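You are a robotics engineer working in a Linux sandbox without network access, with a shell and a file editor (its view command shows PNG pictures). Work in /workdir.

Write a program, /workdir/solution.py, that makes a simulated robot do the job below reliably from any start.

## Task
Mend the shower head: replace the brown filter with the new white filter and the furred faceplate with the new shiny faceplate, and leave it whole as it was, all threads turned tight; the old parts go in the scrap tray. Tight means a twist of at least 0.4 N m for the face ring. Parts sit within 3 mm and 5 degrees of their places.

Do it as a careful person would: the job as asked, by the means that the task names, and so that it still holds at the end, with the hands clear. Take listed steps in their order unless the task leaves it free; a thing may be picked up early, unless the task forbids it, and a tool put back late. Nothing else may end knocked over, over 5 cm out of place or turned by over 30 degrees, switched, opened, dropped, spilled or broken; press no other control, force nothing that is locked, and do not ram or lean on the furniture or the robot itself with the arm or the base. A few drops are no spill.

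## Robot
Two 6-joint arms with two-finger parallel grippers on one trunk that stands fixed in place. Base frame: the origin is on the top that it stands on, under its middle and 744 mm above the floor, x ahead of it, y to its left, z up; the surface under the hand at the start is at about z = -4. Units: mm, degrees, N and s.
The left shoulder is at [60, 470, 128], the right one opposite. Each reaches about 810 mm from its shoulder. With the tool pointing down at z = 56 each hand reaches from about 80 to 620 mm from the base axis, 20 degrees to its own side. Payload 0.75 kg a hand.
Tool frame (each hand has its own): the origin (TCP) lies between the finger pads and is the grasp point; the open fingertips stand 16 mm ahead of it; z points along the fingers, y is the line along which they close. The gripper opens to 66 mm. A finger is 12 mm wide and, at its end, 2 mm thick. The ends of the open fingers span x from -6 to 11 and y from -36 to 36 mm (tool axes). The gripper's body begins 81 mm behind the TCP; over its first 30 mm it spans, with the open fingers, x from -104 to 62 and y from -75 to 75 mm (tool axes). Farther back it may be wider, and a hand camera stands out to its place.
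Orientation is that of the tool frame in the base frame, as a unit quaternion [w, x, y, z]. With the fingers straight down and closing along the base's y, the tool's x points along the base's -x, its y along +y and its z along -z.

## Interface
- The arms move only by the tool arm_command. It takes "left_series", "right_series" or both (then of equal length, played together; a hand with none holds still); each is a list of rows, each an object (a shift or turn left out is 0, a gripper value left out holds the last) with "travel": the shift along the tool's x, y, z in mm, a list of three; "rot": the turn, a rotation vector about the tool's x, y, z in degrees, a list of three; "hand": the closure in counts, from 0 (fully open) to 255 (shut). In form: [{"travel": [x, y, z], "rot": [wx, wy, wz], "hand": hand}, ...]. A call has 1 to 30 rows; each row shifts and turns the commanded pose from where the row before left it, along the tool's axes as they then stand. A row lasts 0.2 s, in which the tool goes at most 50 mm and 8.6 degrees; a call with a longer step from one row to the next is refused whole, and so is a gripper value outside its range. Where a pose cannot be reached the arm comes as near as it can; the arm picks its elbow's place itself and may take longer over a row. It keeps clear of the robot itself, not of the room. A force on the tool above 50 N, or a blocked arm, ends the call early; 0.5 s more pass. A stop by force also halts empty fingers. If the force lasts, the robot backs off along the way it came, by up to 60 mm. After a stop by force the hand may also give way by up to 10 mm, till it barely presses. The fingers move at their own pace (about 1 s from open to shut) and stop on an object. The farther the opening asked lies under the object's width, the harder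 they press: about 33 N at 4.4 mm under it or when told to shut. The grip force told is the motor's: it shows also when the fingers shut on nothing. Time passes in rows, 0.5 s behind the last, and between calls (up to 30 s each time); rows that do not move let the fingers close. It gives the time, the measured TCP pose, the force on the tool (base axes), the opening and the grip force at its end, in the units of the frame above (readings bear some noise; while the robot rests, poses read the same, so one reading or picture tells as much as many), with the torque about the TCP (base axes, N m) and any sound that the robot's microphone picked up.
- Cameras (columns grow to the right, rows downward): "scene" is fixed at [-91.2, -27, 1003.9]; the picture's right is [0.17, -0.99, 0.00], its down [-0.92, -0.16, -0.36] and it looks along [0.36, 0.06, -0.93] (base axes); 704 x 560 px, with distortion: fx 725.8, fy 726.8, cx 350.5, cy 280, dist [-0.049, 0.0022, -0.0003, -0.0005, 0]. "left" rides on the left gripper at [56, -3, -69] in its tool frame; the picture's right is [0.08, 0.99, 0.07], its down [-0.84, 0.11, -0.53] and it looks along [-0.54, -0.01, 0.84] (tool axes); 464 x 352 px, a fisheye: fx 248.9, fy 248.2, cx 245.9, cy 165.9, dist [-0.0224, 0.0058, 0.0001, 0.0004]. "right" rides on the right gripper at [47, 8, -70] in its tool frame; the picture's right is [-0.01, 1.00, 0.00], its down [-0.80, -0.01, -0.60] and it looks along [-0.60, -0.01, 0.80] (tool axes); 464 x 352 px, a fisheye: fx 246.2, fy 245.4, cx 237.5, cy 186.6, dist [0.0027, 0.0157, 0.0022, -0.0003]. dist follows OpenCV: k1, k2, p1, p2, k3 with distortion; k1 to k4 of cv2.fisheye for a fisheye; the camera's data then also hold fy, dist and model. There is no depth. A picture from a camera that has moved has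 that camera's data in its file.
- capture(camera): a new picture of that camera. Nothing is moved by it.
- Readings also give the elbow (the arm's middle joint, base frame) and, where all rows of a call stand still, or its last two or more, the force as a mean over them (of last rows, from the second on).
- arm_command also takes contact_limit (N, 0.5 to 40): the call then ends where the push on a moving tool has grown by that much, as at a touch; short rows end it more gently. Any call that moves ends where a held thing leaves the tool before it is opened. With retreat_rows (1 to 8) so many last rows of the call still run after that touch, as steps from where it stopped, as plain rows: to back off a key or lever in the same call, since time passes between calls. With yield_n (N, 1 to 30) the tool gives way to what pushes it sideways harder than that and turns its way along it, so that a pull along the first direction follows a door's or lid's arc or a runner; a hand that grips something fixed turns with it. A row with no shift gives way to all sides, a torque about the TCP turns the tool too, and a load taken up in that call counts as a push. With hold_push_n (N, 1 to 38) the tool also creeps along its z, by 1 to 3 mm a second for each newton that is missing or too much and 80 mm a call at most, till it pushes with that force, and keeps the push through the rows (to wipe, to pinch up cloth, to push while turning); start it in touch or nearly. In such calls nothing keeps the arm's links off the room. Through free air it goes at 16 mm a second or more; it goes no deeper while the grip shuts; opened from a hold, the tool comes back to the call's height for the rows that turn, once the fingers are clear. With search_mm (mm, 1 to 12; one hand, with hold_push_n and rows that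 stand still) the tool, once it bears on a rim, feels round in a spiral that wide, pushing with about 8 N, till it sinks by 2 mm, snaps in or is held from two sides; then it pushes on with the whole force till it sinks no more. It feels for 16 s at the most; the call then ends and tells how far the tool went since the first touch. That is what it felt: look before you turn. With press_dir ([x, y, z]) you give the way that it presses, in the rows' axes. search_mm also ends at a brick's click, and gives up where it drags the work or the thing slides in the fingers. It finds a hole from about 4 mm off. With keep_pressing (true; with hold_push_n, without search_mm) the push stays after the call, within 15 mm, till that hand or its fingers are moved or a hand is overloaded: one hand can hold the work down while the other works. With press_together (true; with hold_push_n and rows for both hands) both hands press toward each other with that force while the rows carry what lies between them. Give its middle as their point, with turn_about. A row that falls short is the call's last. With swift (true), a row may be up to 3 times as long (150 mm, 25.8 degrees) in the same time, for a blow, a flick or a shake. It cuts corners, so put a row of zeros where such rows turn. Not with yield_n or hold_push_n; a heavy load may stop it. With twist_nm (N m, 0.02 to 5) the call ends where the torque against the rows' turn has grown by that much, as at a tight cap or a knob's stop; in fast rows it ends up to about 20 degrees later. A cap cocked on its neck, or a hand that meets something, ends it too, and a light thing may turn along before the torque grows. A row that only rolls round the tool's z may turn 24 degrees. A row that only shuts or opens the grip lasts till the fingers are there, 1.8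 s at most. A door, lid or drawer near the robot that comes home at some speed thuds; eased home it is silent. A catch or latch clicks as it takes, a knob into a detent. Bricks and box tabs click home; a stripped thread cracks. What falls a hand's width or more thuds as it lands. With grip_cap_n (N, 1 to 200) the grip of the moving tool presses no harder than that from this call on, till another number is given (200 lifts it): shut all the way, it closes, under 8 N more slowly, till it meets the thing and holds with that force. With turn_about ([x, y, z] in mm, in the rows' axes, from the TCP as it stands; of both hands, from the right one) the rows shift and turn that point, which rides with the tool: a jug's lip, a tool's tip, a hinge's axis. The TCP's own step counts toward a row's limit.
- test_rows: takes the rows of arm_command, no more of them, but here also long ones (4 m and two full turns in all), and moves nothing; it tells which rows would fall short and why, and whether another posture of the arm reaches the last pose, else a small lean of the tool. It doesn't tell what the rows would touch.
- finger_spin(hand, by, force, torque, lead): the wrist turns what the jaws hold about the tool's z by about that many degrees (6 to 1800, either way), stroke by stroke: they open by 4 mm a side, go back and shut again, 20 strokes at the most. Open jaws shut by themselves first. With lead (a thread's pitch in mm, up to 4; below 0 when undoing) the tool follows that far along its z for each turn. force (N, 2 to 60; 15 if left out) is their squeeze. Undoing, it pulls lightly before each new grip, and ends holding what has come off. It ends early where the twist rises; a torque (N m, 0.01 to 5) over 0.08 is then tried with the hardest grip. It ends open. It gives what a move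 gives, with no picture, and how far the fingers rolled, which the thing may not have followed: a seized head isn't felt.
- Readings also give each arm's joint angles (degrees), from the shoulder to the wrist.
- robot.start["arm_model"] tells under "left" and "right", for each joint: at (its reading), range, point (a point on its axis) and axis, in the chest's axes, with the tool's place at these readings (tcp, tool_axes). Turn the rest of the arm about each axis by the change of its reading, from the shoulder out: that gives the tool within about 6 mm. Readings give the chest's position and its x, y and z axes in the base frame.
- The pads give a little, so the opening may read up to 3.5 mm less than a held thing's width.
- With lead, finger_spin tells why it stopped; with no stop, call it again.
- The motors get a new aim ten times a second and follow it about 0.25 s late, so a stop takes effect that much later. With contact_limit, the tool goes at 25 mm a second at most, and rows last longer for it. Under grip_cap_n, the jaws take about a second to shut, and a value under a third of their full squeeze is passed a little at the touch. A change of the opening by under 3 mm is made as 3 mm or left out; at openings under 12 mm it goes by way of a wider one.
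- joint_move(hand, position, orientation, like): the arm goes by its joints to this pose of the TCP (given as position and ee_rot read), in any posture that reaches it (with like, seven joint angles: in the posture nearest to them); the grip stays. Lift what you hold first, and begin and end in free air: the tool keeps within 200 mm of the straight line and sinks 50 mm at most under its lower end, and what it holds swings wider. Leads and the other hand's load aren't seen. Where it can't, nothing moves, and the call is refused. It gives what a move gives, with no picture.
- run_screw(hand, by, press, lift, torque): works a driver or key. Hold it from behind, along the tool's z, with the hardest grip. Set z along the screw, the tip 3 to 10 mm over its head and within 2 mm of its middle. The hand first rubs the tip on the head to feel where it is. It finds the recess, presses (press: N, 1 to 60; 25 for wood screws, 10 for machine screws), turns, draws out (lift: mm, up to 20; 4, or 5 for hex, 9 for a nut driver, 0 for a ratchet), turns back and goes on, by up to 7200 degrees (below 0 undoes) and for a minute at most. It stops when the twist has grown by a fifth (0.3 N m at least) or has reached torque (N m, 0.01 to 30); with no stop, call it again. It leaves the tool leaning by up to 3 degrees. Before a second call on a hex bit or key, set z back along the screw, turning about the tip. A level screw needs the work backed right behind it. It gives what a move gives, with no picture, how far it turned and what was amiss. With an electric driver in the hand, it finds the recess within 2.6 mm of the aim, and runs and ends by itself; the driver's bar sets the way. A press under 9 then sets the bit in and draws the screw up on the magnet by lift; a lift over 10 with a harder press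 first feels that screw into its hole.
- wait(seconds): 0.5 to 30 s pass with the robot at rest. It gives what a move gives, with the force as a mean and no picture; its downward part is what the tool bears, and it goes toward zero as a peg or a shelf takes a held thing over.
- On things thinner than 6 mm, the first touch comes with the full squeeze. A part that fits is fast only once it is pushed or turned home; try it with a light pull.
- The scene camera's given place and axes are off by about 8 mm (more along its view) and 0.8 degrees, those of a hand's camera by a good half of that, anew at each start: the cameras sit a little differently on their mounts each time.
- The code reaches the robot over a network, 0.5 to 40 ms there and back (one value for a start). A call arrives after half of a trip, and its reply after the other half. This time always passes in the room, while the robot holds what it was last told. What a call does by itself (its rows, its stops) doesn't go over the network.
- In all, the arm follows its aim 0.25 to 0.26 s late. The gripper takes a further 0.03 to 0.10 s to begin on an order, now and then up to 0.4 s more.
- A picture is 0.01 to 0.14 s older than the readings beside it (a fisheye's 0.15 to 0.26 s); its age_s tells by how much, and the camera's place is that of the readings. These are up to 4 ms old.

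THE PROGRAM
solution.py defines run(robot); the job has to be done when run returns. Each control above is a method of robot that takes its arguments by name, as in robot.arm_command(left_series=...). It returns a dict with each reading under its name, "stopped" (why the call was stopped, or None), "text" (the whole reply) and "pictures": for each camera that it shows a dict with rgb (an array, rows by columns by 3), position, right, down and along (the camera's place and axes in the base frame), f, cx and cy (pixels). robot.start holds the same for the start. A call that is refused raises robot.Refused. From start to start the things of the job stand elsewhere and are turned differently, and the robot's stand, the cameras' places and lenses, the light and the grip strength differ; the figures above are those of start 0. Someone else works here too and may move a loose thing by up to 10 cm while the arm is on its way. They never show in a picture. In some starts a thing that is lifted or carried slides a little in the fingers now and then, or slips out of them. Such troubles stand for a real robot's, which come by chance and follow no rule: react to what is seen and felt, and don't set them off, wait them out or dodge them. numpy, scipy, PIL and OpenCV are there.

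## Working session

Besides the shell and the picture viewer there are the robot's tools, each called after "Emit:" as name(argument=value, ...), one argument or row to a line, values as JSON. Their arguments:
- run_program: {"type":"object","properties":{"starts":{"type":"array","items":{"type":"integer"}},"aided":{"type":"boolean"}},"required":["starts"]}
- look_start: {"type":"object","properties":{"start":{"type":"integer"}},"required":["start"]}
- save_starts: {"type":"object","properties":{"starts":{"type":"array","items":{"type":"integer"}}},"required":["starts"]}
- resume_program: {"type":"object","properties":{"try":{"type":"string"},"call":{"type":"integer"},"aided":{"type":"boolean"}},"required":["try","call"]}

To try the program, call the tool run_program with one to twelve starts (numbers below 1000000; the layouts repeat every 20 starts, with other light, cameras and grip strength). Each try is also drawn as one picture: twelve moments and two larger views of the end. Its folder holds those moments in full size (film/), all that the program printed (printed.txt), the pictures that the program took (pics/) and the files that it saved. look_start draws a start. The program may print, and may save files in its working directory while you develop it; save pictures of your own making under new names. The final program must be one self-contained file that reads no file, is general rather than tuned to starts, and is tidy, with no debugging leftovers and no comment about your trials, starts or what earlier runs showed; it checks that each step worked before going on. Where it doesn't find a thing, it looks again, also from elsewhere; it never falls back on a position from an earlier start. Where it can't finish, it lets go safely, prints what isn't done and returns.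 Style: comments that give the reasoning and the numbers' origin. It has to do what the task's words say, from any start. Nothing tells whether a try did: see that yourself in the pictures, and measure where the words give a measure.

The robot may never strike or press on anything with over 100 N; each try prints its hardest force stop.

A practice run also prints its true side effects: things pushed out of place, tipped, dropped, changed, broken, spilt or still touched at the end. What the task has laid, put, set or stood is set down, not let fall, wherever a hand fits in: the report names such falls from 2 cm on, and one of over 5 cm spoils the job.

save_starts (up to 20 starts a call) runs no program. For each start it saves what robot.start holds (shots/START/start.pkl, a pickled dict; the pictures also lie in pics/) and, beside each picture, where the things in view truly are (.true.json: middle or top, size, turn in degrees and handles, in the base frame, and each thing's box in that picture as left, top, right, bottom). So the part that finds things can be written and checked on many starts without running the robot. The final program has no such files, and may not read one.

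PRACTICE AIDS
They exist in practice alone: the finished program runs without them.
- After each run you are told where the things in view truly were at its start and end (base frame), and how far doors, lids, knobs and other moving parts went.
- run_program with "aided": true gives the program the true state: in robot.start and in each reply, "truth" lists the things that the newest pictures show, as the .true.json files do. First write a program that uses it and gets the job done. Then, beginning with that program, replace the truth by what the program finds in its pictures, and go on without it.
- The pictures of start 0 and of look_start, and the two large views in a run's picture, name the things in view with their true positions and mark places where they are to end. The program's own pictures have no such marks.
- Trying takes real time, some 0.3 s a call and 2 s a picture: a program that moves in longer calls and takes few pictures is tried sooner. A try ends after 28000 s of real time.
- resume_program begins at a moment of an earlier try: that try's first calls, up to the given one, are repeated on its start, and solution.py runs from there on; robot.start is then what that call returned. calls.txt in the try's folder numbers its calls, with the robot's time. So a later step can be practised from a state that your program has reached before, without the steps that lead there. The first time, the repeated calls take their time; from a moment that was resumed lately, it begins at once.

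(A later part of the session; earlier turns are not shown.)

```bash
cd /workdir && cat src/p5.py
```

```text
class Repair(Bench):
    # ---- taking and giving

    def reach_round(self, arm, part, tool, alone=True):
        arm.grip(self.opening(part))
        self.travel(arm, tool, alone)
        top = apply(part.pose, part.cloud * self.size)[:, 2].max() - apply(tool, [[-6, 0, 16], [11, 0, 16]])[:, 2].min()
        for height in (top + 30, top + 7, 0):
            picture = self.look(arm)
            if picture.shows(picture.project(self.middle(part, part.pose))):
                seen = self.see(picture, part, [part.pose])
                if seen is None:
                    part.pose = None
                    raise Trouble(f"the {part.name} is not where it was")
                moved = shift(apart(seen, part.pose)[:3] * [1, 1, 0])
                tool, part.pose = moved @ tool, moved @ part.pose
            if height == 0:
                arm.settle(shift(UP * (top + 7)) @ tool, 1.2, 3.0)
            arm.glide(arm.forward(arm.within_reach(shift(UP * height) @ tool)), step=10 if height > top + 10 else 5)
        arm.settle(tool, 0.8, 1.2, tries=8)
        return tool

    def close_on(self, arm, part):
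        arm.shut()
        excess = arm.width - (2 * part.radius if quarters(part.pose) else part.diameter) * self.size
        LOG('  closed', part.name, excess)
        if not -6 < excess < 2:
            part.pose = None
            part.tips += 2 * (0 < excess < 20 and part is not self.ring)
            raise Trouble(f"the fingers missed the {part.name}")
        arm.load, part.in_hand, part.pose = part, inv(arm.pose) @ part.pose, None
        part.in_hand[1, 3] = 0

    def pick(self, arm, part, tool):
        tool = self.reach_round(arm, part, tool)
        self.close_on(arm, part)
        arm.glide(shift(UP * self.rise(part)) @ tool, step=4)

    def see_load(self, arm):
        part, picture = arm.load, self.look(arm)
        guesses = [arm.pose @ shift(UP * 10) @ nudge([0, 0, slide, 0, turn, 0]) @ shift(UP * -10) @ part.in_hand
                   for turn in (0, 15, -15, 30, -30) for slide in (0, 5)]
        seen = self.see(picture, part, guesses, (3, 1.5, 3, 1.5, 4, 0.1), axes=arm.pose[:3, :3])
        if seen is None:
            raise Trouble(f"the {part.name} is not in the hand as it was")
        part.in_hand = inv(arm.pose) @ seen
        return picture

    def aim(self, arm, tool, target):
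        axis = (tool @ arm.load.in_hand)[:3, 2]
        tool = frame(rot(np.degrees(np.cross(axis, target[:3, 2])))) @ tool
        return shift(apart(target, tool @ arm.load.in_hand)[:3]) @ tool

    def let_go(self, arm):
        part = arm.load
        arm.press(0)
        arm.load, part.pose = None, arm.pose @ part.in_hand
        arm.grip(self.opening(part))

    def lower(self, arm, tool):
        for depth in range(-2, 20, 3):
            arm.glide(shift(UP * -depth) @ tool, step=3, free=False)
            if arm.pose[2, 3] > tool[2, 3] - depth + 2.0:
                break
        LOG('  down', arm.load.name, depth, apart(arm.pose, tool)[:3], arm.force)
        self.let_go(arm)

    def set_down(self, arm, tool, target):
        part = arm.load
        self.travel(arm, tool, alone=False)
        for height in (40, 8):
            if self.in_tray(target[:3, 3]):
                self.check_tray(self.look(arm))
            self.see_load(arm)
            tool = self.aim(arm, tool, target)
            arm.glide(arm.forward(arm.within_reach(shift(UP * height) @ tool)), step=10)
        self.lower(arm, tool)
        arm.glide(shift(UP * 30) @ arm.pose)
        part.pose = self.see(self.look(arm), part, [target])

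    def check_tray(self, picture):
        cells = np.abs(apply(inv(self.tray), GRID[largest_patch(red_cells(picture, self.table))])[:, :2])
        outside = (cells > self.tray_half + 12).any(1)
        LOG('  tray cells', len(cells), outside.sum())
        if outside.sum() > 60 or len(cells) < 200:
            self.tray = None
            raise Trouble("the scrap tray is not where it was")

    def carry(self, part, spot, heading=None):
        """Put a part down at spot, lying as it does."""
        toward = bearing(spot - self.by_nearness(spot)[0].shoulder) if heading is None else heading
        target = self.resting(part, spot, quarters(part.pose), toward)
        arm, give = self.fetch(part, target)
        self.set_down(arm, give, target)
        self.find(part)

    def fetch(self, part, target, **choice):
        plan = self.plan(part, target, **choice)
        if plan is None:
            arm = (choice.get("arms") or self.by_nearness(target[:3, 3]))[0]
            for spot in self.free_spots(arm, part)[:40:4]:
                relay = self.resting(part, spot, quarters(part.pose))
                plan = self.plan(part, relay)
                if plan:
                    arm, take, give = plan
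                    self.pick(arm, part, take)
                    self.set_down(arm, give, relay)
                    self.find(part)
                    break
            plan = self.plan(part, target, **choice)
        if plan is None or quarters(part.pose) != quarters(target):
            raise Trouble(f"no hand can carry the {part.name} to its place")
        arm, take, give = plan
        self.pick(arm, part, take)
        return arm, give

    def stand_up(self, part):
        self.find(part)

    def slide_on(self, arm, tool, target, enough):
        mouth = arm.load.overlap * self.size
        self.travel(arm, tool)
        for attempt in range(8):
            aside = shift(rot(UP * 137.5 * attempt)[:, 0] * 0.8 * np.sqrt(max(attempt - 1, 0)))
            for height in (mouth + 22, mouth + 7, mouth + 5):
                self.see_load(arm)
                tool = self.aim(arm, tool, aside @ target)
                arm.glide(arm.forward(arm.within_reach(shift(UP * height) @ tool)), step=8)
            arm.settle(shift(UP * (mouth + 5)) @ tool, 0.45, 1.5)
            done = all(arm.feel_down(shift(UP * height) @ tool, max(3, enough - height)) for height in [*np.arange(mouth - 5, 3, -10), -1])
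            LOG('  slid', arm.load.name, done, apart(arm.pose, tool)[:3], apart(target, self.seat(arm.load))[:2])
            if done:
                return
            TRUE(arm.load.name, 'body')
            arm.glide(shift(UP * (mouth + 22)) @ tool, step=4, free=False)
        raise Trouble(f"the {arm.load.name} does not go onto its seat")

    def sits(self, part, within):
        miss = apart(part.pose, self.seat(part))
        LOG('SITS', part.name, miss[:3], tilt(part.pose), within)
        return norm(miss[:2]) < 3 + within / 5 and miss[2] < within and tilt(part.pose) < 4 + within / 2

    def check_seated(self, arm, part, within):
        arm.glide(arm.forward(arm.within_reach(shift(UP * 30) @ arm.pose)))
        arm.grip(66)
        part.pose = self.see_on_head(self.look(arm), part)
        TRUE(part.name, 'body')
        if part.pose is None or not self.sits(part, within):
            raise Trouble(f"the {part.name} is not on its seat")

    # ---- the face ring

    @property
    def ring_arm(self):
        return self.by_nearness(self.head.pose[:3, 3])[0]

    def grip_ring(self, turn):
        arm, ring = self.ring_arm, self.ring
        if arm.load:
            self.let_go(arm)
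            ring.pose = shift(ring.pose[:3, 3])
            arm.swing(arm.within_reach(self.grasp(arm, ring, ring.pose, 0, turn)))
            seen = self.see(self.look(arm), ring, [ring.pose], (2, 2, 3, 1.5, 1.5, 0.1))
            if seen is not None:
                ring.pose = shift(seen[:3, 3])
            arm.settle(self.grasp(arm, ring, ring.pose, 0, turn), 0.7, 1.2, tries=8)
        else:
            self.reach_round(arm, ring, self.grasp(arm, ring, ring.pose, 0, turn))
        self.close_on(arm, ring)

    def ring_lift(self):
        """How far the ring in the hand is above its seat."""
        return (self.ring_arm.pose @ self.ring.in_hand)[2, 3] - self.seat(self.ring)[2, 3]

    def ring_comes_free(self, arm):
        tool, seat = arm.pose, self.seat(self.old_plate)
        arm.glide(shift(UP * 9) @ tool, step=3, free=False)
        holes = fit(self.look(arm), NEW_PLATE, seat, self.size, (2, 2, 6, 0.5, 0.5, 0.1), 20)
        LOG('trial', apart(arm.pose, tool)[:3], holes.share, apart(holes.pose, seat)[:3])
        if arm.pose[2, 3] > tool[2, 3] + 5 and holes.share > 0.5 and holes.pose[2, 3] < seat[2, 3] + 2.5:
            arm.glide(shift(UP * 30) @ tool, step=4)
            return True
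        arm.glide(tool, step=3, free=False)
        return False

    def take_ring_off(self):
        arm, ring = self.ring_arm, self.ring
        self.find(ring)
        if not self.over_head(ring.pose):
            return
        for stroke in range(10):
            self.grip_ring(-160)
            arm.roll(-320, 8, 2 * self.size)
            LOG('undo', self.ring_lift(), arm.twist)
            if stroke >= 4 and self.ring_comes_free(arm):
                return self.set_down(arm, *self.place_aside(arm, ring))
        raise Trouble("the face ring does not come off")

    def place_aside(self, arm, part):
        for spot in self.free_spots(arm, part):
            tool = self.best_grasp(arm, part, shift(spot), [0])[1]
            if tool is not None:
                return tool, shift(spot)
        raise Trouble(f"there is no room for the {part.name}")

    def tighten(self, arm, idle):
        self.grip_ring(30)
        twists = [0]
        while len(twists) < 40 and twists[-1] < 0.72:
            arm.roll(1.2, 2)
            twists.append(arm.twist - idle)
        LOG('tight', idle, np.array(twists))
        return max(twists) > 0.5

    def hook_ring_on(self, arm):
        lip, face = UP * 11.6 * self.size, UP * 20 * self.size
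        top = apply(self.new_plate.pose, face)
        self.fetch(self.ring, shift(top - lip), arms=[arm], leans=[0])
        level = self.grasp(arm, self.ring, shift(top - lip), 0, 0)
        self.travel(arm, level)

        def cocked(height, aside, angle):
            return frame(rot(np.cross(UP, low) * angle), top + UP * height + low * aside) @ shift(-top) @ tool

        for low in (-level[:3, 0], level[:3, 0]) * 3:
            for height in (23, 8, 8):
                plate = fit(self.see_load(arm), NEW_PLATE, self.new_plate.pose, self.size, (2, 2, 3, 0.5, 0.5, 0.1), 13)
                if plate.share > NEW_PLATE.enough:
                    top = apply(plate.pose, face)
                tool = self.aim(arm, level, shift(top - lip))
                arm.glide(shift(UP * height) @ tool)
            arm.glide(cocked(7, 3, 11), step=1.5)
            arm.glide(cocked(1.3, 3, 11), step=1.5)
            arm.settle(cocked(1.3, 3, 11), 1.0, 0.6)
            for stage in ((1.3, -4.5, 11), (-3, -4.5, 0), (-5, -2, 0), (-9, 0, 0)):
                arm.glide(cocked(*stage), step=1.5, free=False)
            LOG('  hooked', apart(arm.pose, tool)[:3], top - apply(self.seat(self.new_plate), face))
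            if arm.pose[2, 3] < tool[2, 3] - 3:
                return
            arm.glide(shift(UP * 23) @ tool, step=3, free=False)
        raise Trouble("the face ring does not go over the faceplate")

    def screw_ring_on(self):
        arm, ring = self.ring_arm, self.ring
        self.stand_up(ring)
        if not self.sits(ring, 15):
            self.hook_ring_on(arm)
        idle, tight = [0.15], False
        for _ in range(12):
            self.grip_ring(160)
            arm.press(2)
            if arm.roll(320, 3, 2 * self.size, twist_nm=0.35) and arm.twist < 0.45:
                idle.append(arm.twist)
                LOG('screw', self.ring_lift(), arm.twist)
            elif self.tighten(arm, np.median(idle)):
                tight = True
                break
        self.let_go(arm)
        self.check_seated(arm, ring, 15)
        if not (tight and self.sits(ring, 2.5)):
            self.take_ring_off()
            raise Trouble("the face ring did not get tight on its seat")

    # ---- the old parts

    def tray_spot(self, part):
        other = self.old_filter if part is self.old_plate else self.old_plate
        ends = apply(self.tray, [[side * 0.42 * self.tray_half[0], 0, 4] for side in (-1, 1)])
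        return max(ends, key=lambda spot: norm(spot - self.middle(other, other.pose)))

    def scrap(self, part):
        self.find(part)
        if part is self.old_filter and self.sits(part, 25):
            self.pull_filter()
            self.find(part)
        if not self.in_tray(self.middle(part, part.pose)):
            self.carry(part, self.tray_spot(part))
        if not self.in_tray(self.middle(part, part.pose)):
            raise Trouble(f"the {part.name} is not in the scrap tray")

    def plan_pull(self):
        best, hand = (np.inf, None, None), hand_cloud(66)
        for lean in (78, 70, 62):
            hold_cost, hold = self.best_grasp(self.right, self.head, self.head.pose, [lean])
            if hold is not None:
                cost, take = self.best_grasp(self.left, self.old_filter, self.old_filter.pose, [0, 10, 20, 30, -10, -20, -30],
                                             apply(hold, hand[hand[:, 2] < -40]))
                if take is not None and hold_cost + cost < best[0]:
                    best = hold_cost + cost, hold, take
        LOG('pull plan', best[0])
        if best[1] is None:
            raise Trouble("the two hands do not fit round the shower head")
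        return best[1:]

    def hold_body(self, arm, tool):
        arm.grip(66)
        self.travel(arm, shift(UP * 120) @ tool)
        arm.glide(shift(UP * 45) @ tool, step=10)
        seen = self.see(arm.look(), self.old_filter, [self.old_filter.pose], (3, 3, 3, 0.3, 0.3, 0.1), 30)
        if seen is not None:
            tool = tool @ shift([0, apart(seen, self.old_filter.pose)[:3] @ tool[:3, 1], 0])
        arm.glide(tool)
        arm.settle(tool, 0.8, 2.0)
        arm.shut()
        if abs(arm.width - self.head.diameter * self.size) > 5:
            raise Trouble("the fingers missed the body of the shower head")
        arm.press(10)
        LOG('hold', arm.width - 50 * self.size, (inv(tool) @ arm.pose)[:3, 3], arm.force)

    def pull_filter(self):
        part, arm, holder = self.old_filter, self.left, self.right
        hold, take = self.plan_pull()
        target = shift(self.tray_spot(part))
        lean = np.degrees(np.arcsin(-take[2, 0]))
        give = self.best_grasp(arm, part, target, [lean])[1]
        if give is None:
            raise Trouble("the left hand does not get into the scrap tray")
        self.hold_body(holder, hold)
        take = self.reach_round(arm, part, take, alone=False)
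        self.close_on(arm, part)
        start = arm.command
        for height in range(8, 110, 8):
            arm.play([shift(UP * (height - 4)) @ start, shift(UP * height) @ start])
            holder.read(arm.reply)
            if arm.pose[2, 3] - take[2, 3] > 22:
                break
            if arm.force[2] < -12:
                holder.press(min(-arm.force[2] + 2, 30))
            LOG('pull', height, apart(arm.pose, take)[:3], arm.force[2], apart(holder.pose, hold)[:3])
        else:
            raise Trouble("the brown filter is stuck")
        arm.glide(shift(UP * self.rise(part)) @ take, step=4)
        self.set_down(arm, give, target)
        self.withdraw(holder)

    def withdraw(self, arm):
        arm.press(0)
        arm.load = None
        arm.grip(66)
        if tilt(arm.pose) < 125:
            arm.glide(shift(UP * 110) @ arm.pose, step=10)
        self.park(arm)

    # ---- the new parts

    def fit_filter(self):
        part = self.new_filter
        part.pose = None
        self.stand_up(part)
        if not self.sits(part, 20):
            arm, give = self.fetch(part, self.seat(part))
            self.slide_on(arm, give, self.seat(part), 18)
            self.let_go(arm)
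            self.check_seated(arm, part, 20)
        arm = self.ring_arm
        top = arm.stance(apply(part.pose, UP * part.shape.height * self.size)) @ shift([-2, 0, -16])
        home = shift(UP * (self.seat(part)[2, 3] - part.pose[2, 3])) @ top
        self.travel(arm, top)
        self.look(arm)
        arm.grip(18)
        arm.glide(shift(UP * 6) @ top)
        arm.settle(shift(UP * 6) @ top, 1.0, 2.0)
        arm.glide(home, step=3, free=False)
        for newtons in (3, 12, 22, 32, 32):
            arm.press(newtons)
            LOG('home', newtons, apart(arm.pose, home)[:3], arm.force[2])
        arm.press(0)
        self.check_seated(arm, part, 2.5)

    def fit_plate(self):
        part = self.new_plate
        part.pose = None
        self.stand_up(part)
        if not self.sits(part, 2):
            target = shift([*apply(self.new_filter.pose, UP * 54 * self.size)[:2], self.seat(part)[2, 3]])
            arm, give = self.fetch(part, target)
            self.slide_on(arm, give, target, 2.5)
            self.let_go(arm)
            self.check_seated(arm, part, 2)

    # ---- the whole job

    def recover(self):
        for arm in self.arms:
            arm.read(self.robot.wait(seconds=1))
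            arm.regain_command()
        for arm in self.arms:
            part = arm.load
            if part and arm.width > 8:
                held = arm.pose @ part.in_hand
                if not (self.over_head(held) and held[2, 3] < self.seat(part)[2, 3] + part.overlap * self.size):
                    if self.tray is None:
                        self.withdraw(self.left if arm is self.right else self.right)
                        self.find_tray()
                    tool, target = self.place_aside(arm, part)
                    tool = self.aim(arm, tool, target)
                    self.travel(arm, tool, alone=False)
                    arm.glide(shift(UP * 15) @ tool, step=10)
                    self.lower(arm, tool)
                    part.pose = None
            self.withdraw(arm)

    def mend(self):
        steps = [("find the things", self.survey),
                 ("take the face ring off", self.take_ring_off),
                 ("scrap the furred faceplate", lambda: self.scrap(self.old_plate)),
                 ("scrap the brown filter", lambda: self.scrap(self.old_filter)),
                 ("fit the white filter", self.fit_filter),
                 ("fit the shiny faceplate", self.fit_plate),
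                 ("screw the face ring tight", self.screw_ring_on),
                 ("take the hands away", lambda: self.park(self.ring_arm))]
        failures = 0
        steps = STEPS(steps)
        while steps and failures < 6:
            try:
                if failures:
                    self.recover()
                if failures < 5:
                    CHECKPOINT(self, steps[0][0])
                    steps[0][1]()
                    steps, failures = steps[1:], 0
                else:
                    break
            except (Trouble, self.robot.Refused) as trouble:
                print(f"Could not {steps[0][0]}: {trouble}")
                LOG('TROUBLE', trouble); TRUE('')
                failures += 1
        print("Not done: " + "; ".join(name for name, _ in steps) if steps else "The shower head is mended.")
```

```bash
cd /workdir && cat src/p3.py src/p4.py
```

```text
def box_cloud(low, high):
    """Points on the faces of a box, at most 12 mm apart."""
    grid = np.stack(np.meshgrid(*(np.linspace(a, b, int((b - a) / 12) + 2) for a, b in zip(low, high))), -1).reshape(-1, 3)
    return grid[((grid == low) | (grid == high)).any(1)]


def drum_cloud(radius, low, high):
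    heights = np.linspace(low, high, int((high - low) / 10) + 2)
    return np.vstack([circle(radius, z, int(radius * 0.7))[0] for z in heights] + [circle(radius / 2, high, 6)[0]])


HAND_BODY = np.vstack([box_cloud((-35, -77, -98), (30, 77, -70)),  # rail
                       box_cloud((35, -20, -92), (62, 20, -68)),  # camera
                       box_cloud((-113, -26, -135), (0, 26, -95)),  # bracket
                       drum_cloud(35, -230, -98)])  # wrist


def hand_cloud(opening):
    tip, root = np.array([[-2.5, 0, 16], [7.3, 2, 16]]), np.array([[-27, 4, -50], [27, 29, -50]])
    finger = np.vstack([box_cloud(*(tip + share * (root - tip))) for share in np.linspace(0, 1.15, 9)])
    finger = np.unique(finger, axis=0) + [0, opening / 2, 0]
    return np.vstack([HAND_BODY, finger, finger * [1, -1, 1]])


MAST = np.vstack([drum_cloud(55, -10, 45), drum_cloud(40, 45, 100), apply(frame(rot([0, -16, 0]), UP * 90), drum_cloud(22, 0, 400))])
ARM_FEET = np.vstack([cloud + [60, side * 470, 0] for side in (-1, 1)
                      for cloud in (box_cloud((-102, -102, 0), (102, 102, 10)), drum_cloud(85, 10, 70))])


class Part:
    def __init__(self, name, shape, tone, diameter, tips, seat=0.0, overlap=0.0, waist=0.0):
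        self.name, self.shape, self.tone = name, shape, tone
        self.diameter, self.tips, self.seat, self.overlap, self.waist = diameter, tips, seat, overlap, waist
        drums = [piece for piece in shape.pieces if isinstance(piece, Drum)]
        self.radius = max(drum.radius for drum in drums)
        self.cloud = np.vstack([drum_cloud(drum.radius, drum.low, drum.high) + [*drum.centre, 0] for drum in drums])
        self.pose = None
        self.in_hand = None


def quarters(pose):
    """0 for a part that stands upright, 1 on its side, 2 upside down."""
    return round(tilt(pose) / 90)


class Bench:
    def __init__(self, robot):
        self.robot = robot
        self.left, self.right = self.arms = [Arm(robot, side) for side in ("left", "right")]
        self.head = Part("shower head", STAND, "navy", 50, 72)
        self.ring = Part("face ring", RING, "black", 56.9, 2.5, RING_SEAT, 29.2, 6)
        self.old_plate = Part("furred faceplate", OLD_PLATE, "cream", 41.6, 8, RIM, 14.2, 1.5)
        self.new_plate = Part("shiny faceplate", NEW_PLATE, "speckled", 41.6, 8, RIM, 14.2, 1.5)
        self.old_filter = Part("brown filter", OLD_FILTER, "brown", 34, 45, FILTER_SEAT, 40.2, 27)
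        self.new_filter = Part("white filter", NEW_FILTER, "blue", 34, 44, FILTER_SEAT, 40.2, 27)
        self.parts = [self.head, self.ring, self.old_plate, self.new_plate, self.old_filter, self.new_filter]
        self.size, self.sightings = 1.0, []
        self.scene_error = np.zeros(3)
        self.leaflet = self.tray_walls = np.zeros((0, 3))
        self.tray = self.tray_half = None

    @property
    def table(self):
        return -4.0 if self.head.pose is None else self.head.pose[2, 3]

    def seat(self, part):
        return self.head.pose @ shift(UP * part.seat * self.size)

    def middle(self, part, pose):
        return apply(pose, UP * part.shape.height * self.size / 2)

    def resting(self, part, spot, turns=0, heading=0.0):
        """Pose of a part that rests with its middle over spot, so many quarter turns from upright."""
        axes = rot(UP * heading) @ rot([0, 90 * turns, 0])
        half = part.shape.height / 2
        return frame(axes, spot + (UP * (part.radius if turns == 1 else half) - axes[:, 2] * half) * self.size)

    def over_head(self, pose):
        return norm(pose[:2, 3] - self.head.pose[:2, 3]) < 30

    def in_tray(self, point):
        return (np.abs(apply(inv(self.tray), point)[:2]) < self.tray_half).all()

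    def by_nearness(self, position):
        return sorted(self.arms, key=lambda arm: norm(arm.shoulder - position))

    def cloud(self, parts):
        return np.vstack([MAST, ARM_FEET, self.leaflet, self.tray_walls]
                         + [apply(part.pose, part.cloud * self.size) for part in parts if part.pose is not None])

    # ---- moving about

    def travel(self, arm, goal, alone=True):
        if alone:
            self.park(self.left if arm is self.right else self.right)
        cruise = self.table + (114 + (arm.load.tips if arm.load else 0)) * self.size + 40

        def raised(pose):
            return shift(UP * max(cruise - pose[2, 3], 0)) @ pose

        if arm.pose[2, 3] < cruise - 8:
            arm.glide(arm.forward(arm.within_reach(raised(arm.pose))), step=15)
        q = arm.within_reach(raised(goal))
        if norm(apart(arm.forward(q), arm.pose)) > 9:
            arm.swing(q)

    def park(self, arm):
        rest = arm.stance(np.array([290, arm.shoulder[1] * 0.85, 240]))
        if norm(apart(rest, arm.pose)) > 25:
            self.travel(arm, rest, alone=False)

    def grasp(self, arm, part, pose, lean, turn):
        if quarters(pose):
            return arm.stance(apply(pose, UP * part.waist * self.size), lean, turn) @ shift([-2, 0, -11])
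        point = apply(pose, UP * part.tips * self.size)
        if part is self.head:
            return arm.stance(point, lean, turn) @ shift([0, 0, -6])
        slope = np.sin(np.radians(lean))
        corner = max(11 * slope, -6 * slope) - 8 * slope ** 2
        return arm.stance(point + UP * corner, lean, turn) @ shift([-8 * slope, 0, -16])

    def opening(self, part):
        return min(66, 2 * part.radius * self.size + 18)

    def rise(self, part):
        """How far a part rises off its seat till it is clear."""
        return part.overlap * self.size + 6

    def room(self, part, pose, *more):
        others = [other for other in self.parts if other is not part and other.pose is not None
                  and not (self.over_head(pose) and self.over_head(other.pose))]
        return cKDTree(np.vstack([self.cloud(others), *more]))

    def best_grasp(self, arm, part, pose, leans, *more):
        room, hand = self.room(part, pose, *more), hand_cloud(self.opening(part))
        turns = range(-160, 161, 10)
        if quarters(pose) == 1:
            turns = [(bearing(pose[:3, 2]) - bearing(apply(pose, UP * part.waist) - arm.shoulder) + 180) % 360 - 180]
        best = 100, None
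        for effort, lean, turn in sorted((abs(lean - leans[0]) / 2 + abs(turn) / 15 * (1 + abs(lean) / 20), lean, turn)
                                         for lean in leans for turn in turns):
            if effort >= best[0]:
                break
            tool = self.grasp(arm, part, pose, lean, turn)
            ends = tool, shift(UP * self.rise(part)) @ tool
            gap = min(room.query(apply(end, hand), distance_upper_bound=23)[0].min() for end in ends)
            cost = effort + max(0, 23 - gap) ** 2 / 4
            if cost < best[0] and all(arm.solve(end) is not None for end in ends):
                best = cost, tool
        return best

    def plan(self, part, target, arms=None, leans=(0, 10, 20, -15, 30, 40)):
        best = 100, None
        for lean in leans:
            effort = abs(lean) / 3 + (lean / 10) ** 2
            for arm in arms or self.by_nearness(target[:3, 3]):
                if effort < best[0]:
                    (take_cost, take), (give_cost, give) = (self.best_grasp(arm, part, pose, [lean]) for pose in (part.pose, target))
                    if effort + take_cost + give_cost < best[0]:
                        best = effort + take_cost + give_cost, (arm, take, give)
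        if best[1]: LOG('plan', part.name, best[0], best[1][0].side, 180 - tilt(best[1][1]))
        return best[1]

    def free_spots(self, arm, part):
        room, spots = cKDTree(self.cloud([other for other in self.parts if other is not part])), []
        for x in range(100, 400, 20):
            for y in range(-300, 301, 20):
                spot = np.array([x, y, self.table])
                gap = min(room.query(spot + UP * 15)[0], room.query(spot + UP * 110)[0] - 20)
                if not self.in_tray(spot) and 230 < norm(spot - arm.shoulder) < 540:
                    spots.append((norm(spot - self.head.pose[:3, 3]) + 0.3 * norm(spot - arm.shoulder) + 10 * max(0, 85 - gap), x, y))
        return [np.array([x, y, self.table]) for _, x, y in sorted(spots)]

    # ---- calibration

    def find_camera(self, arm):
        picture = arm.look()
        picture.blind[3:-3, 3:-3] = 0
        seen = fit(picture, Fingers(arm.width), arm.pose, 1, [4, 4, 4, 0.25, 0.25, 0.25], reach=30)
        LOG('fingers', arm.side, seen.share, apart(seen.pose, arm.pose)[:3]); KEEP('fingers')
        if seen.share > 0.75:
            arm.mount = inv(seen.pose) @ picture.pose
        return seen.share > 0.75

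    def adjust(self):
        def unpack(x):
            mounts = [shift(UP * 16) @ frame(rot([*tilt, 0])) @ shift(UP * -16) @ arm.mount for arm, tilt in zip(self.arms, x[17:].reshape(2, 2))]
            return x[:12].reshape(2, 6), mounts, frame(rot(UP * x[15]), x[12:15]), x[16] / 100

        def misses(x):
            biases, mounts, head, size = unpack(x)
            rows = []
            for arm, motors, seen in self.sightings:
                i = self.arms.index(arm)
                tool = arm.forward(motors + biases[i])
                miss = apart(head @ inv(mounts[i] @ frame(seen[:3, :3], seen[:3, 3] * size)), tool) / [0.5, 0.5, 0.5, 0.15, 0.15, 0.2]
                rows += [miss / (1 + miss @ miss / 24) ** 0.25, (tool - arm.forward(motors))[:3, 3] / 20]
            return np.concatenate(rows + [(biases / [2, 1.5, 1.5, 4, 4, 4]).ravel(), [(size - 1) / 0.05], x[17:] / 0.15])

        x = np.r_[self.left.bias, self.right.bias, self.head.pose[:3, 3], bearing(self.head.pose[:3, 0]), 100 * self.size, np.zeros(4)]
        result = least_squares(misses, x, max_nfev=6)
        (self.left.bias, self.right.bias), (self.left.mount, self.right.mount), self.head.pose, self.size = unpack(result.x)
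        self.cost = result.cost

    def sight_head(self, arm):
        picture = arm.look()
        guesses = [self.head.pose] + [frame(rot(UP * yaw), spot) for spot in spot_heads(picture, self.table)[:2]
                                      for yaw in sorted(range(-84, 97, 12), key=abs)]
        best = Sighting(self.head.pose, 0, 0)
        for guess in guesses:
            seen = fit(picture, OLD_HEAD, guess, self.size, [20, 20, 20, 4, 4, 6], reach=30)
            if seen.count > 80 and seen.share > best.share:
                best = seen
                KEEP('head')
            if best.share > 0.85:
                break
        self.shares.append(best.share)
        if best.share < 0.7:
            return False
        if not self.sightings:
            self.head.pose = frame(rot(UP * bearing(best.pose[:3, 0])), best.pose[:3, 3])
        relative = inv(picture.pose) @ best.pose
        self.sightings.append((arm, arm.motors, frame(relative[:3, :3], relative[:3, 3] / self.size)))
        self.adjust()
        return True

    def calibrate(self, arm):
        self.shares, good = [], 0
        for height, back, side, lean, turn in ((200, 20, 0, 0, 0), (175, 70, 50, 0, 0), (175, 70, -50, 0, 0), (165, 0, 0, 15, 0),
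                                               (160, 0, 0, 0, 150), (160, 0, 0, 0, 75), (160, 0, 0, 0, -75), (160, 0, 0, 0, -150), (150, 0, 0, 0, 0)):
            foot = self.head.pose[:3, 3]
            out = unit((foot - arm.shoulder) * [1, 1, 0])
            view = foot + UP * height * self.size - back * out + side * np.cross(UP, out)
            self.travel(arm, arm.stance(view, lean, turn))
            good += self.sight_head(arm)
        LOG('calib', np.array(self.shares), arm.bias, self.head.pose[:3, 3], '%.3f' % self.size, self.cost)
        if good < 5:
            raise Trouble(f"the {arm.side} hand's camera does not make out the shower head")

    # ---- looking

    def scene(self):
        picture = Picture(self.robot.capture(camera="scene")["pictures"]["scene"])
        picture.pose[:3, 3] -= self.scene_error
        return picture

    def overviews(self):
        for arm in self.arms:
            self.park(arm)
        yield self.scene()
        for y, x in ((300, 280), (130, 300), (130, 190), (0, 290), (0, 190)):
            for arm in self.arms[::-1]:
                self.travel(arm, arm.stance(np.array([x, y * np.sign(arm.shoulder[1]), 280])))
                yield arm.look()

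    def look(self, arm):
        picture = arm.look()
        if self.over_head(arm.pose):
            seen = fit(picture, STAND, self.head.pose, self.size, [1, 1, 0.7, 0.15, 0.15, 0.5], 5, self.cover(self.head))
            offset = apply(self.head.pose, UP * RIM) - apply(seen.pose, UP * RIM)
            if norm(offset) > 0.9 and seen.share > 0.7: LOG('   stand', seen.share, seen.count, offset); KEEP('stand')
            if seen.share > 0.75 and seen.count > 40:
                arm.correct(offset)
                picture.pose = arm.pose @ arm.mount
        return picture

    def cover(self, part):
        return ([(other.shape, other.pose) for other in self.parts if other is not part and other.pose is not None]
                + [(arm.load.shape, arm.pose @ arm.load.in_hand) for arm in self.arms if arm.load not in (None, part)])

    def see(self, picture, part, guesses, spread=(8, 8, 0.7, 0.3, 0.3, 0.1), reach=13, **options):
        best = Sighting(None, 0, 0)
        for guess in guesses:
            seen = fit(picture, part.shape, guess, self.size, spread, reach, self.cover(part), **options)
            if seen.share > part.shape.enough and seen.count > 12 and seen.score > 1.15 * best.score:
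                best = seen
                LOG('  see', part.name, seen.share, seen.count, apart(seen.pose, guesses[0])); KEEP(part.name)
                if guess is guesses[0] and seen.share > 0.7:
                    break
        if not best.count: LOG('  unseen', part.name, seen.share); KEEP('no ' + part.name)
        return best.pose

    def see_on_head(self, picture, part):
        return self.see(picture, part, [shift(UP * z) @ self.seat(part) for z in (0, 8, 16, 28, 40)], (3, 3, 4, 2, 2, 0.1))

    def spots(self, picture, part):
        known = picture.shadow(self.cloud([other for other in self.parts if other is not part]))
        view = picture.plan_view(picture.tones[part.tone] * (1 - known), self.table + 0.8 * part.shape.height)
        radius = part.diameter / 2
        return [spot + UP * self.table for spot in peaks(disc_mean(view, radius) - 1.5 * disc_mean(view, radius + 30, radius + 16), 0.25)]

    def recognise(self, picture, part):
        for spot in self.spots(picture, part):
            if norm(spot - picture.pose[:3, 3]) < 330:
                seen = self.see(picture, part, [shift(spot)], (8, 8, 2, 2, 2, 0.1), reach=20)
                if seen is not None:
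                    return seen
        return None

    def look_at(self, part, pose):
        """A picture from above a place where the part may be, or None where no hand gets there."""
        for arm in self.by_nearness(pose[:3, 3]):
            tool = self.best_grasp(arm, part, shift(UP * (self.table + 110 - pose[2, 3])) @ pose, [0, 15, -15, 30])[1]
            if tool is not None:
                arm.grip(66)
                self.travel(arm, tool)
                return self.look(arm)
        return None

    def find(self, part):
        if part.pose is not None:
            return
        part.pose = self.see_on_head(self.look_at(part, self.seat(part)), part)
        if part.pose is not None:
            return
        for overview in self.overviews():
            for spot in self.spots(overview, part):
                LOG('candidate', part.name, spot)
                picture = self.look_at(part, shift(spot))
                part.pose = picture and self.recognise(picture, part)
                if part.pose is not None:
                    return
        raise Trouble(f"the {part.name} is nowhere to be seen")

    def note_tray(self, found):
        if found:
            self.tray, self.tray_half = found
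            box = box_cloud((*-self.tray_half, 0), (*self.tray_half, 30))
            self.tray_walls = apply(self.tray, box[(np.abs(box[:, :2]) == self.tray_half).any(1)])
            LOG('tray', self.tray[:2, 3], bearing(self.tray[:3, 0]), 2 * self.tray_half)
        return bool(found)

    def find_tray(self):
        for picture in self.overviews():
            if self.note_tray(spot_tray(picture, self.table)):
                middle = self.tray[:3, 3]
                arm = self.by_nearness(middle)[0]
                self.travel(arm, arm.stance(middle + UP * 270))
                if self.note_tray(spot_tray(arm.look(), self.table)):
                    return
        raise Trouble("the scrap tray is nowhere to be seen")

    def find_head(self):
        for picture in self.overviews():
            for spot in spot_heads(picture, self.table)[:1]:
                self.head.pose, self.sightings, self.shares = shift(spot), [], []
                arm = self.by_nearness(spot)[0]
                self.travel(arm, arm.stance(spot + UP * 220))
                if self.sight_head(arm):
                    return
        raise Trouble("the shower head is nowhere to be seen")

    def survey(self):
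        for arm in sorted(self.arms, key=lambda arm: norm(arm.told[:3, 3] - arm.shoulder)):
            arm.regain_command()
            arm.grip(66)
            self.park(arm)
        for arm in self.arms:
            for turn in (30, -30, -60, None):
                if self.find_camera(arm):
                    break
                if turn is None:
                    raise Trouble("camera")
                self.travel(arm, arm.stance(arm.pose[:3, 3] * [1, 1, 0], -10, turn))
        self.find_head()
        for arm in self.by_nearness(self.head.pose[:3, 3]):
            self.calibrate(arm)
        for part in (self.ring, self.old_plate, self.old_filter):
            part.pose = self.seat(part)
        picture = next(self.overviews())
        for spot in spot_heads(picture, self.table)[:1]:
            if norm(spot - self.head.pose[:3, 3]) < 60:
                self.scene_error += spot - self.head.pose[:3, 3]
        picture = self.scene()
        picture.blind |= picture.shadow(apply(self.head.pose, drum_cloud(28, 0, 114) * self.size))
        leaflet = spot_leaflet(picture, self.table)
        self.leaflet = self.leaflet if leaflet is None else leaflet
        self.find_tray()
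        for part in (self.new_filter, self.new_plate):
            for spot in self.spots(picture, part)[:1]:
                part.pose = shift(spot + UP * self.table)
                LOG('spot', part.name, spot)
```

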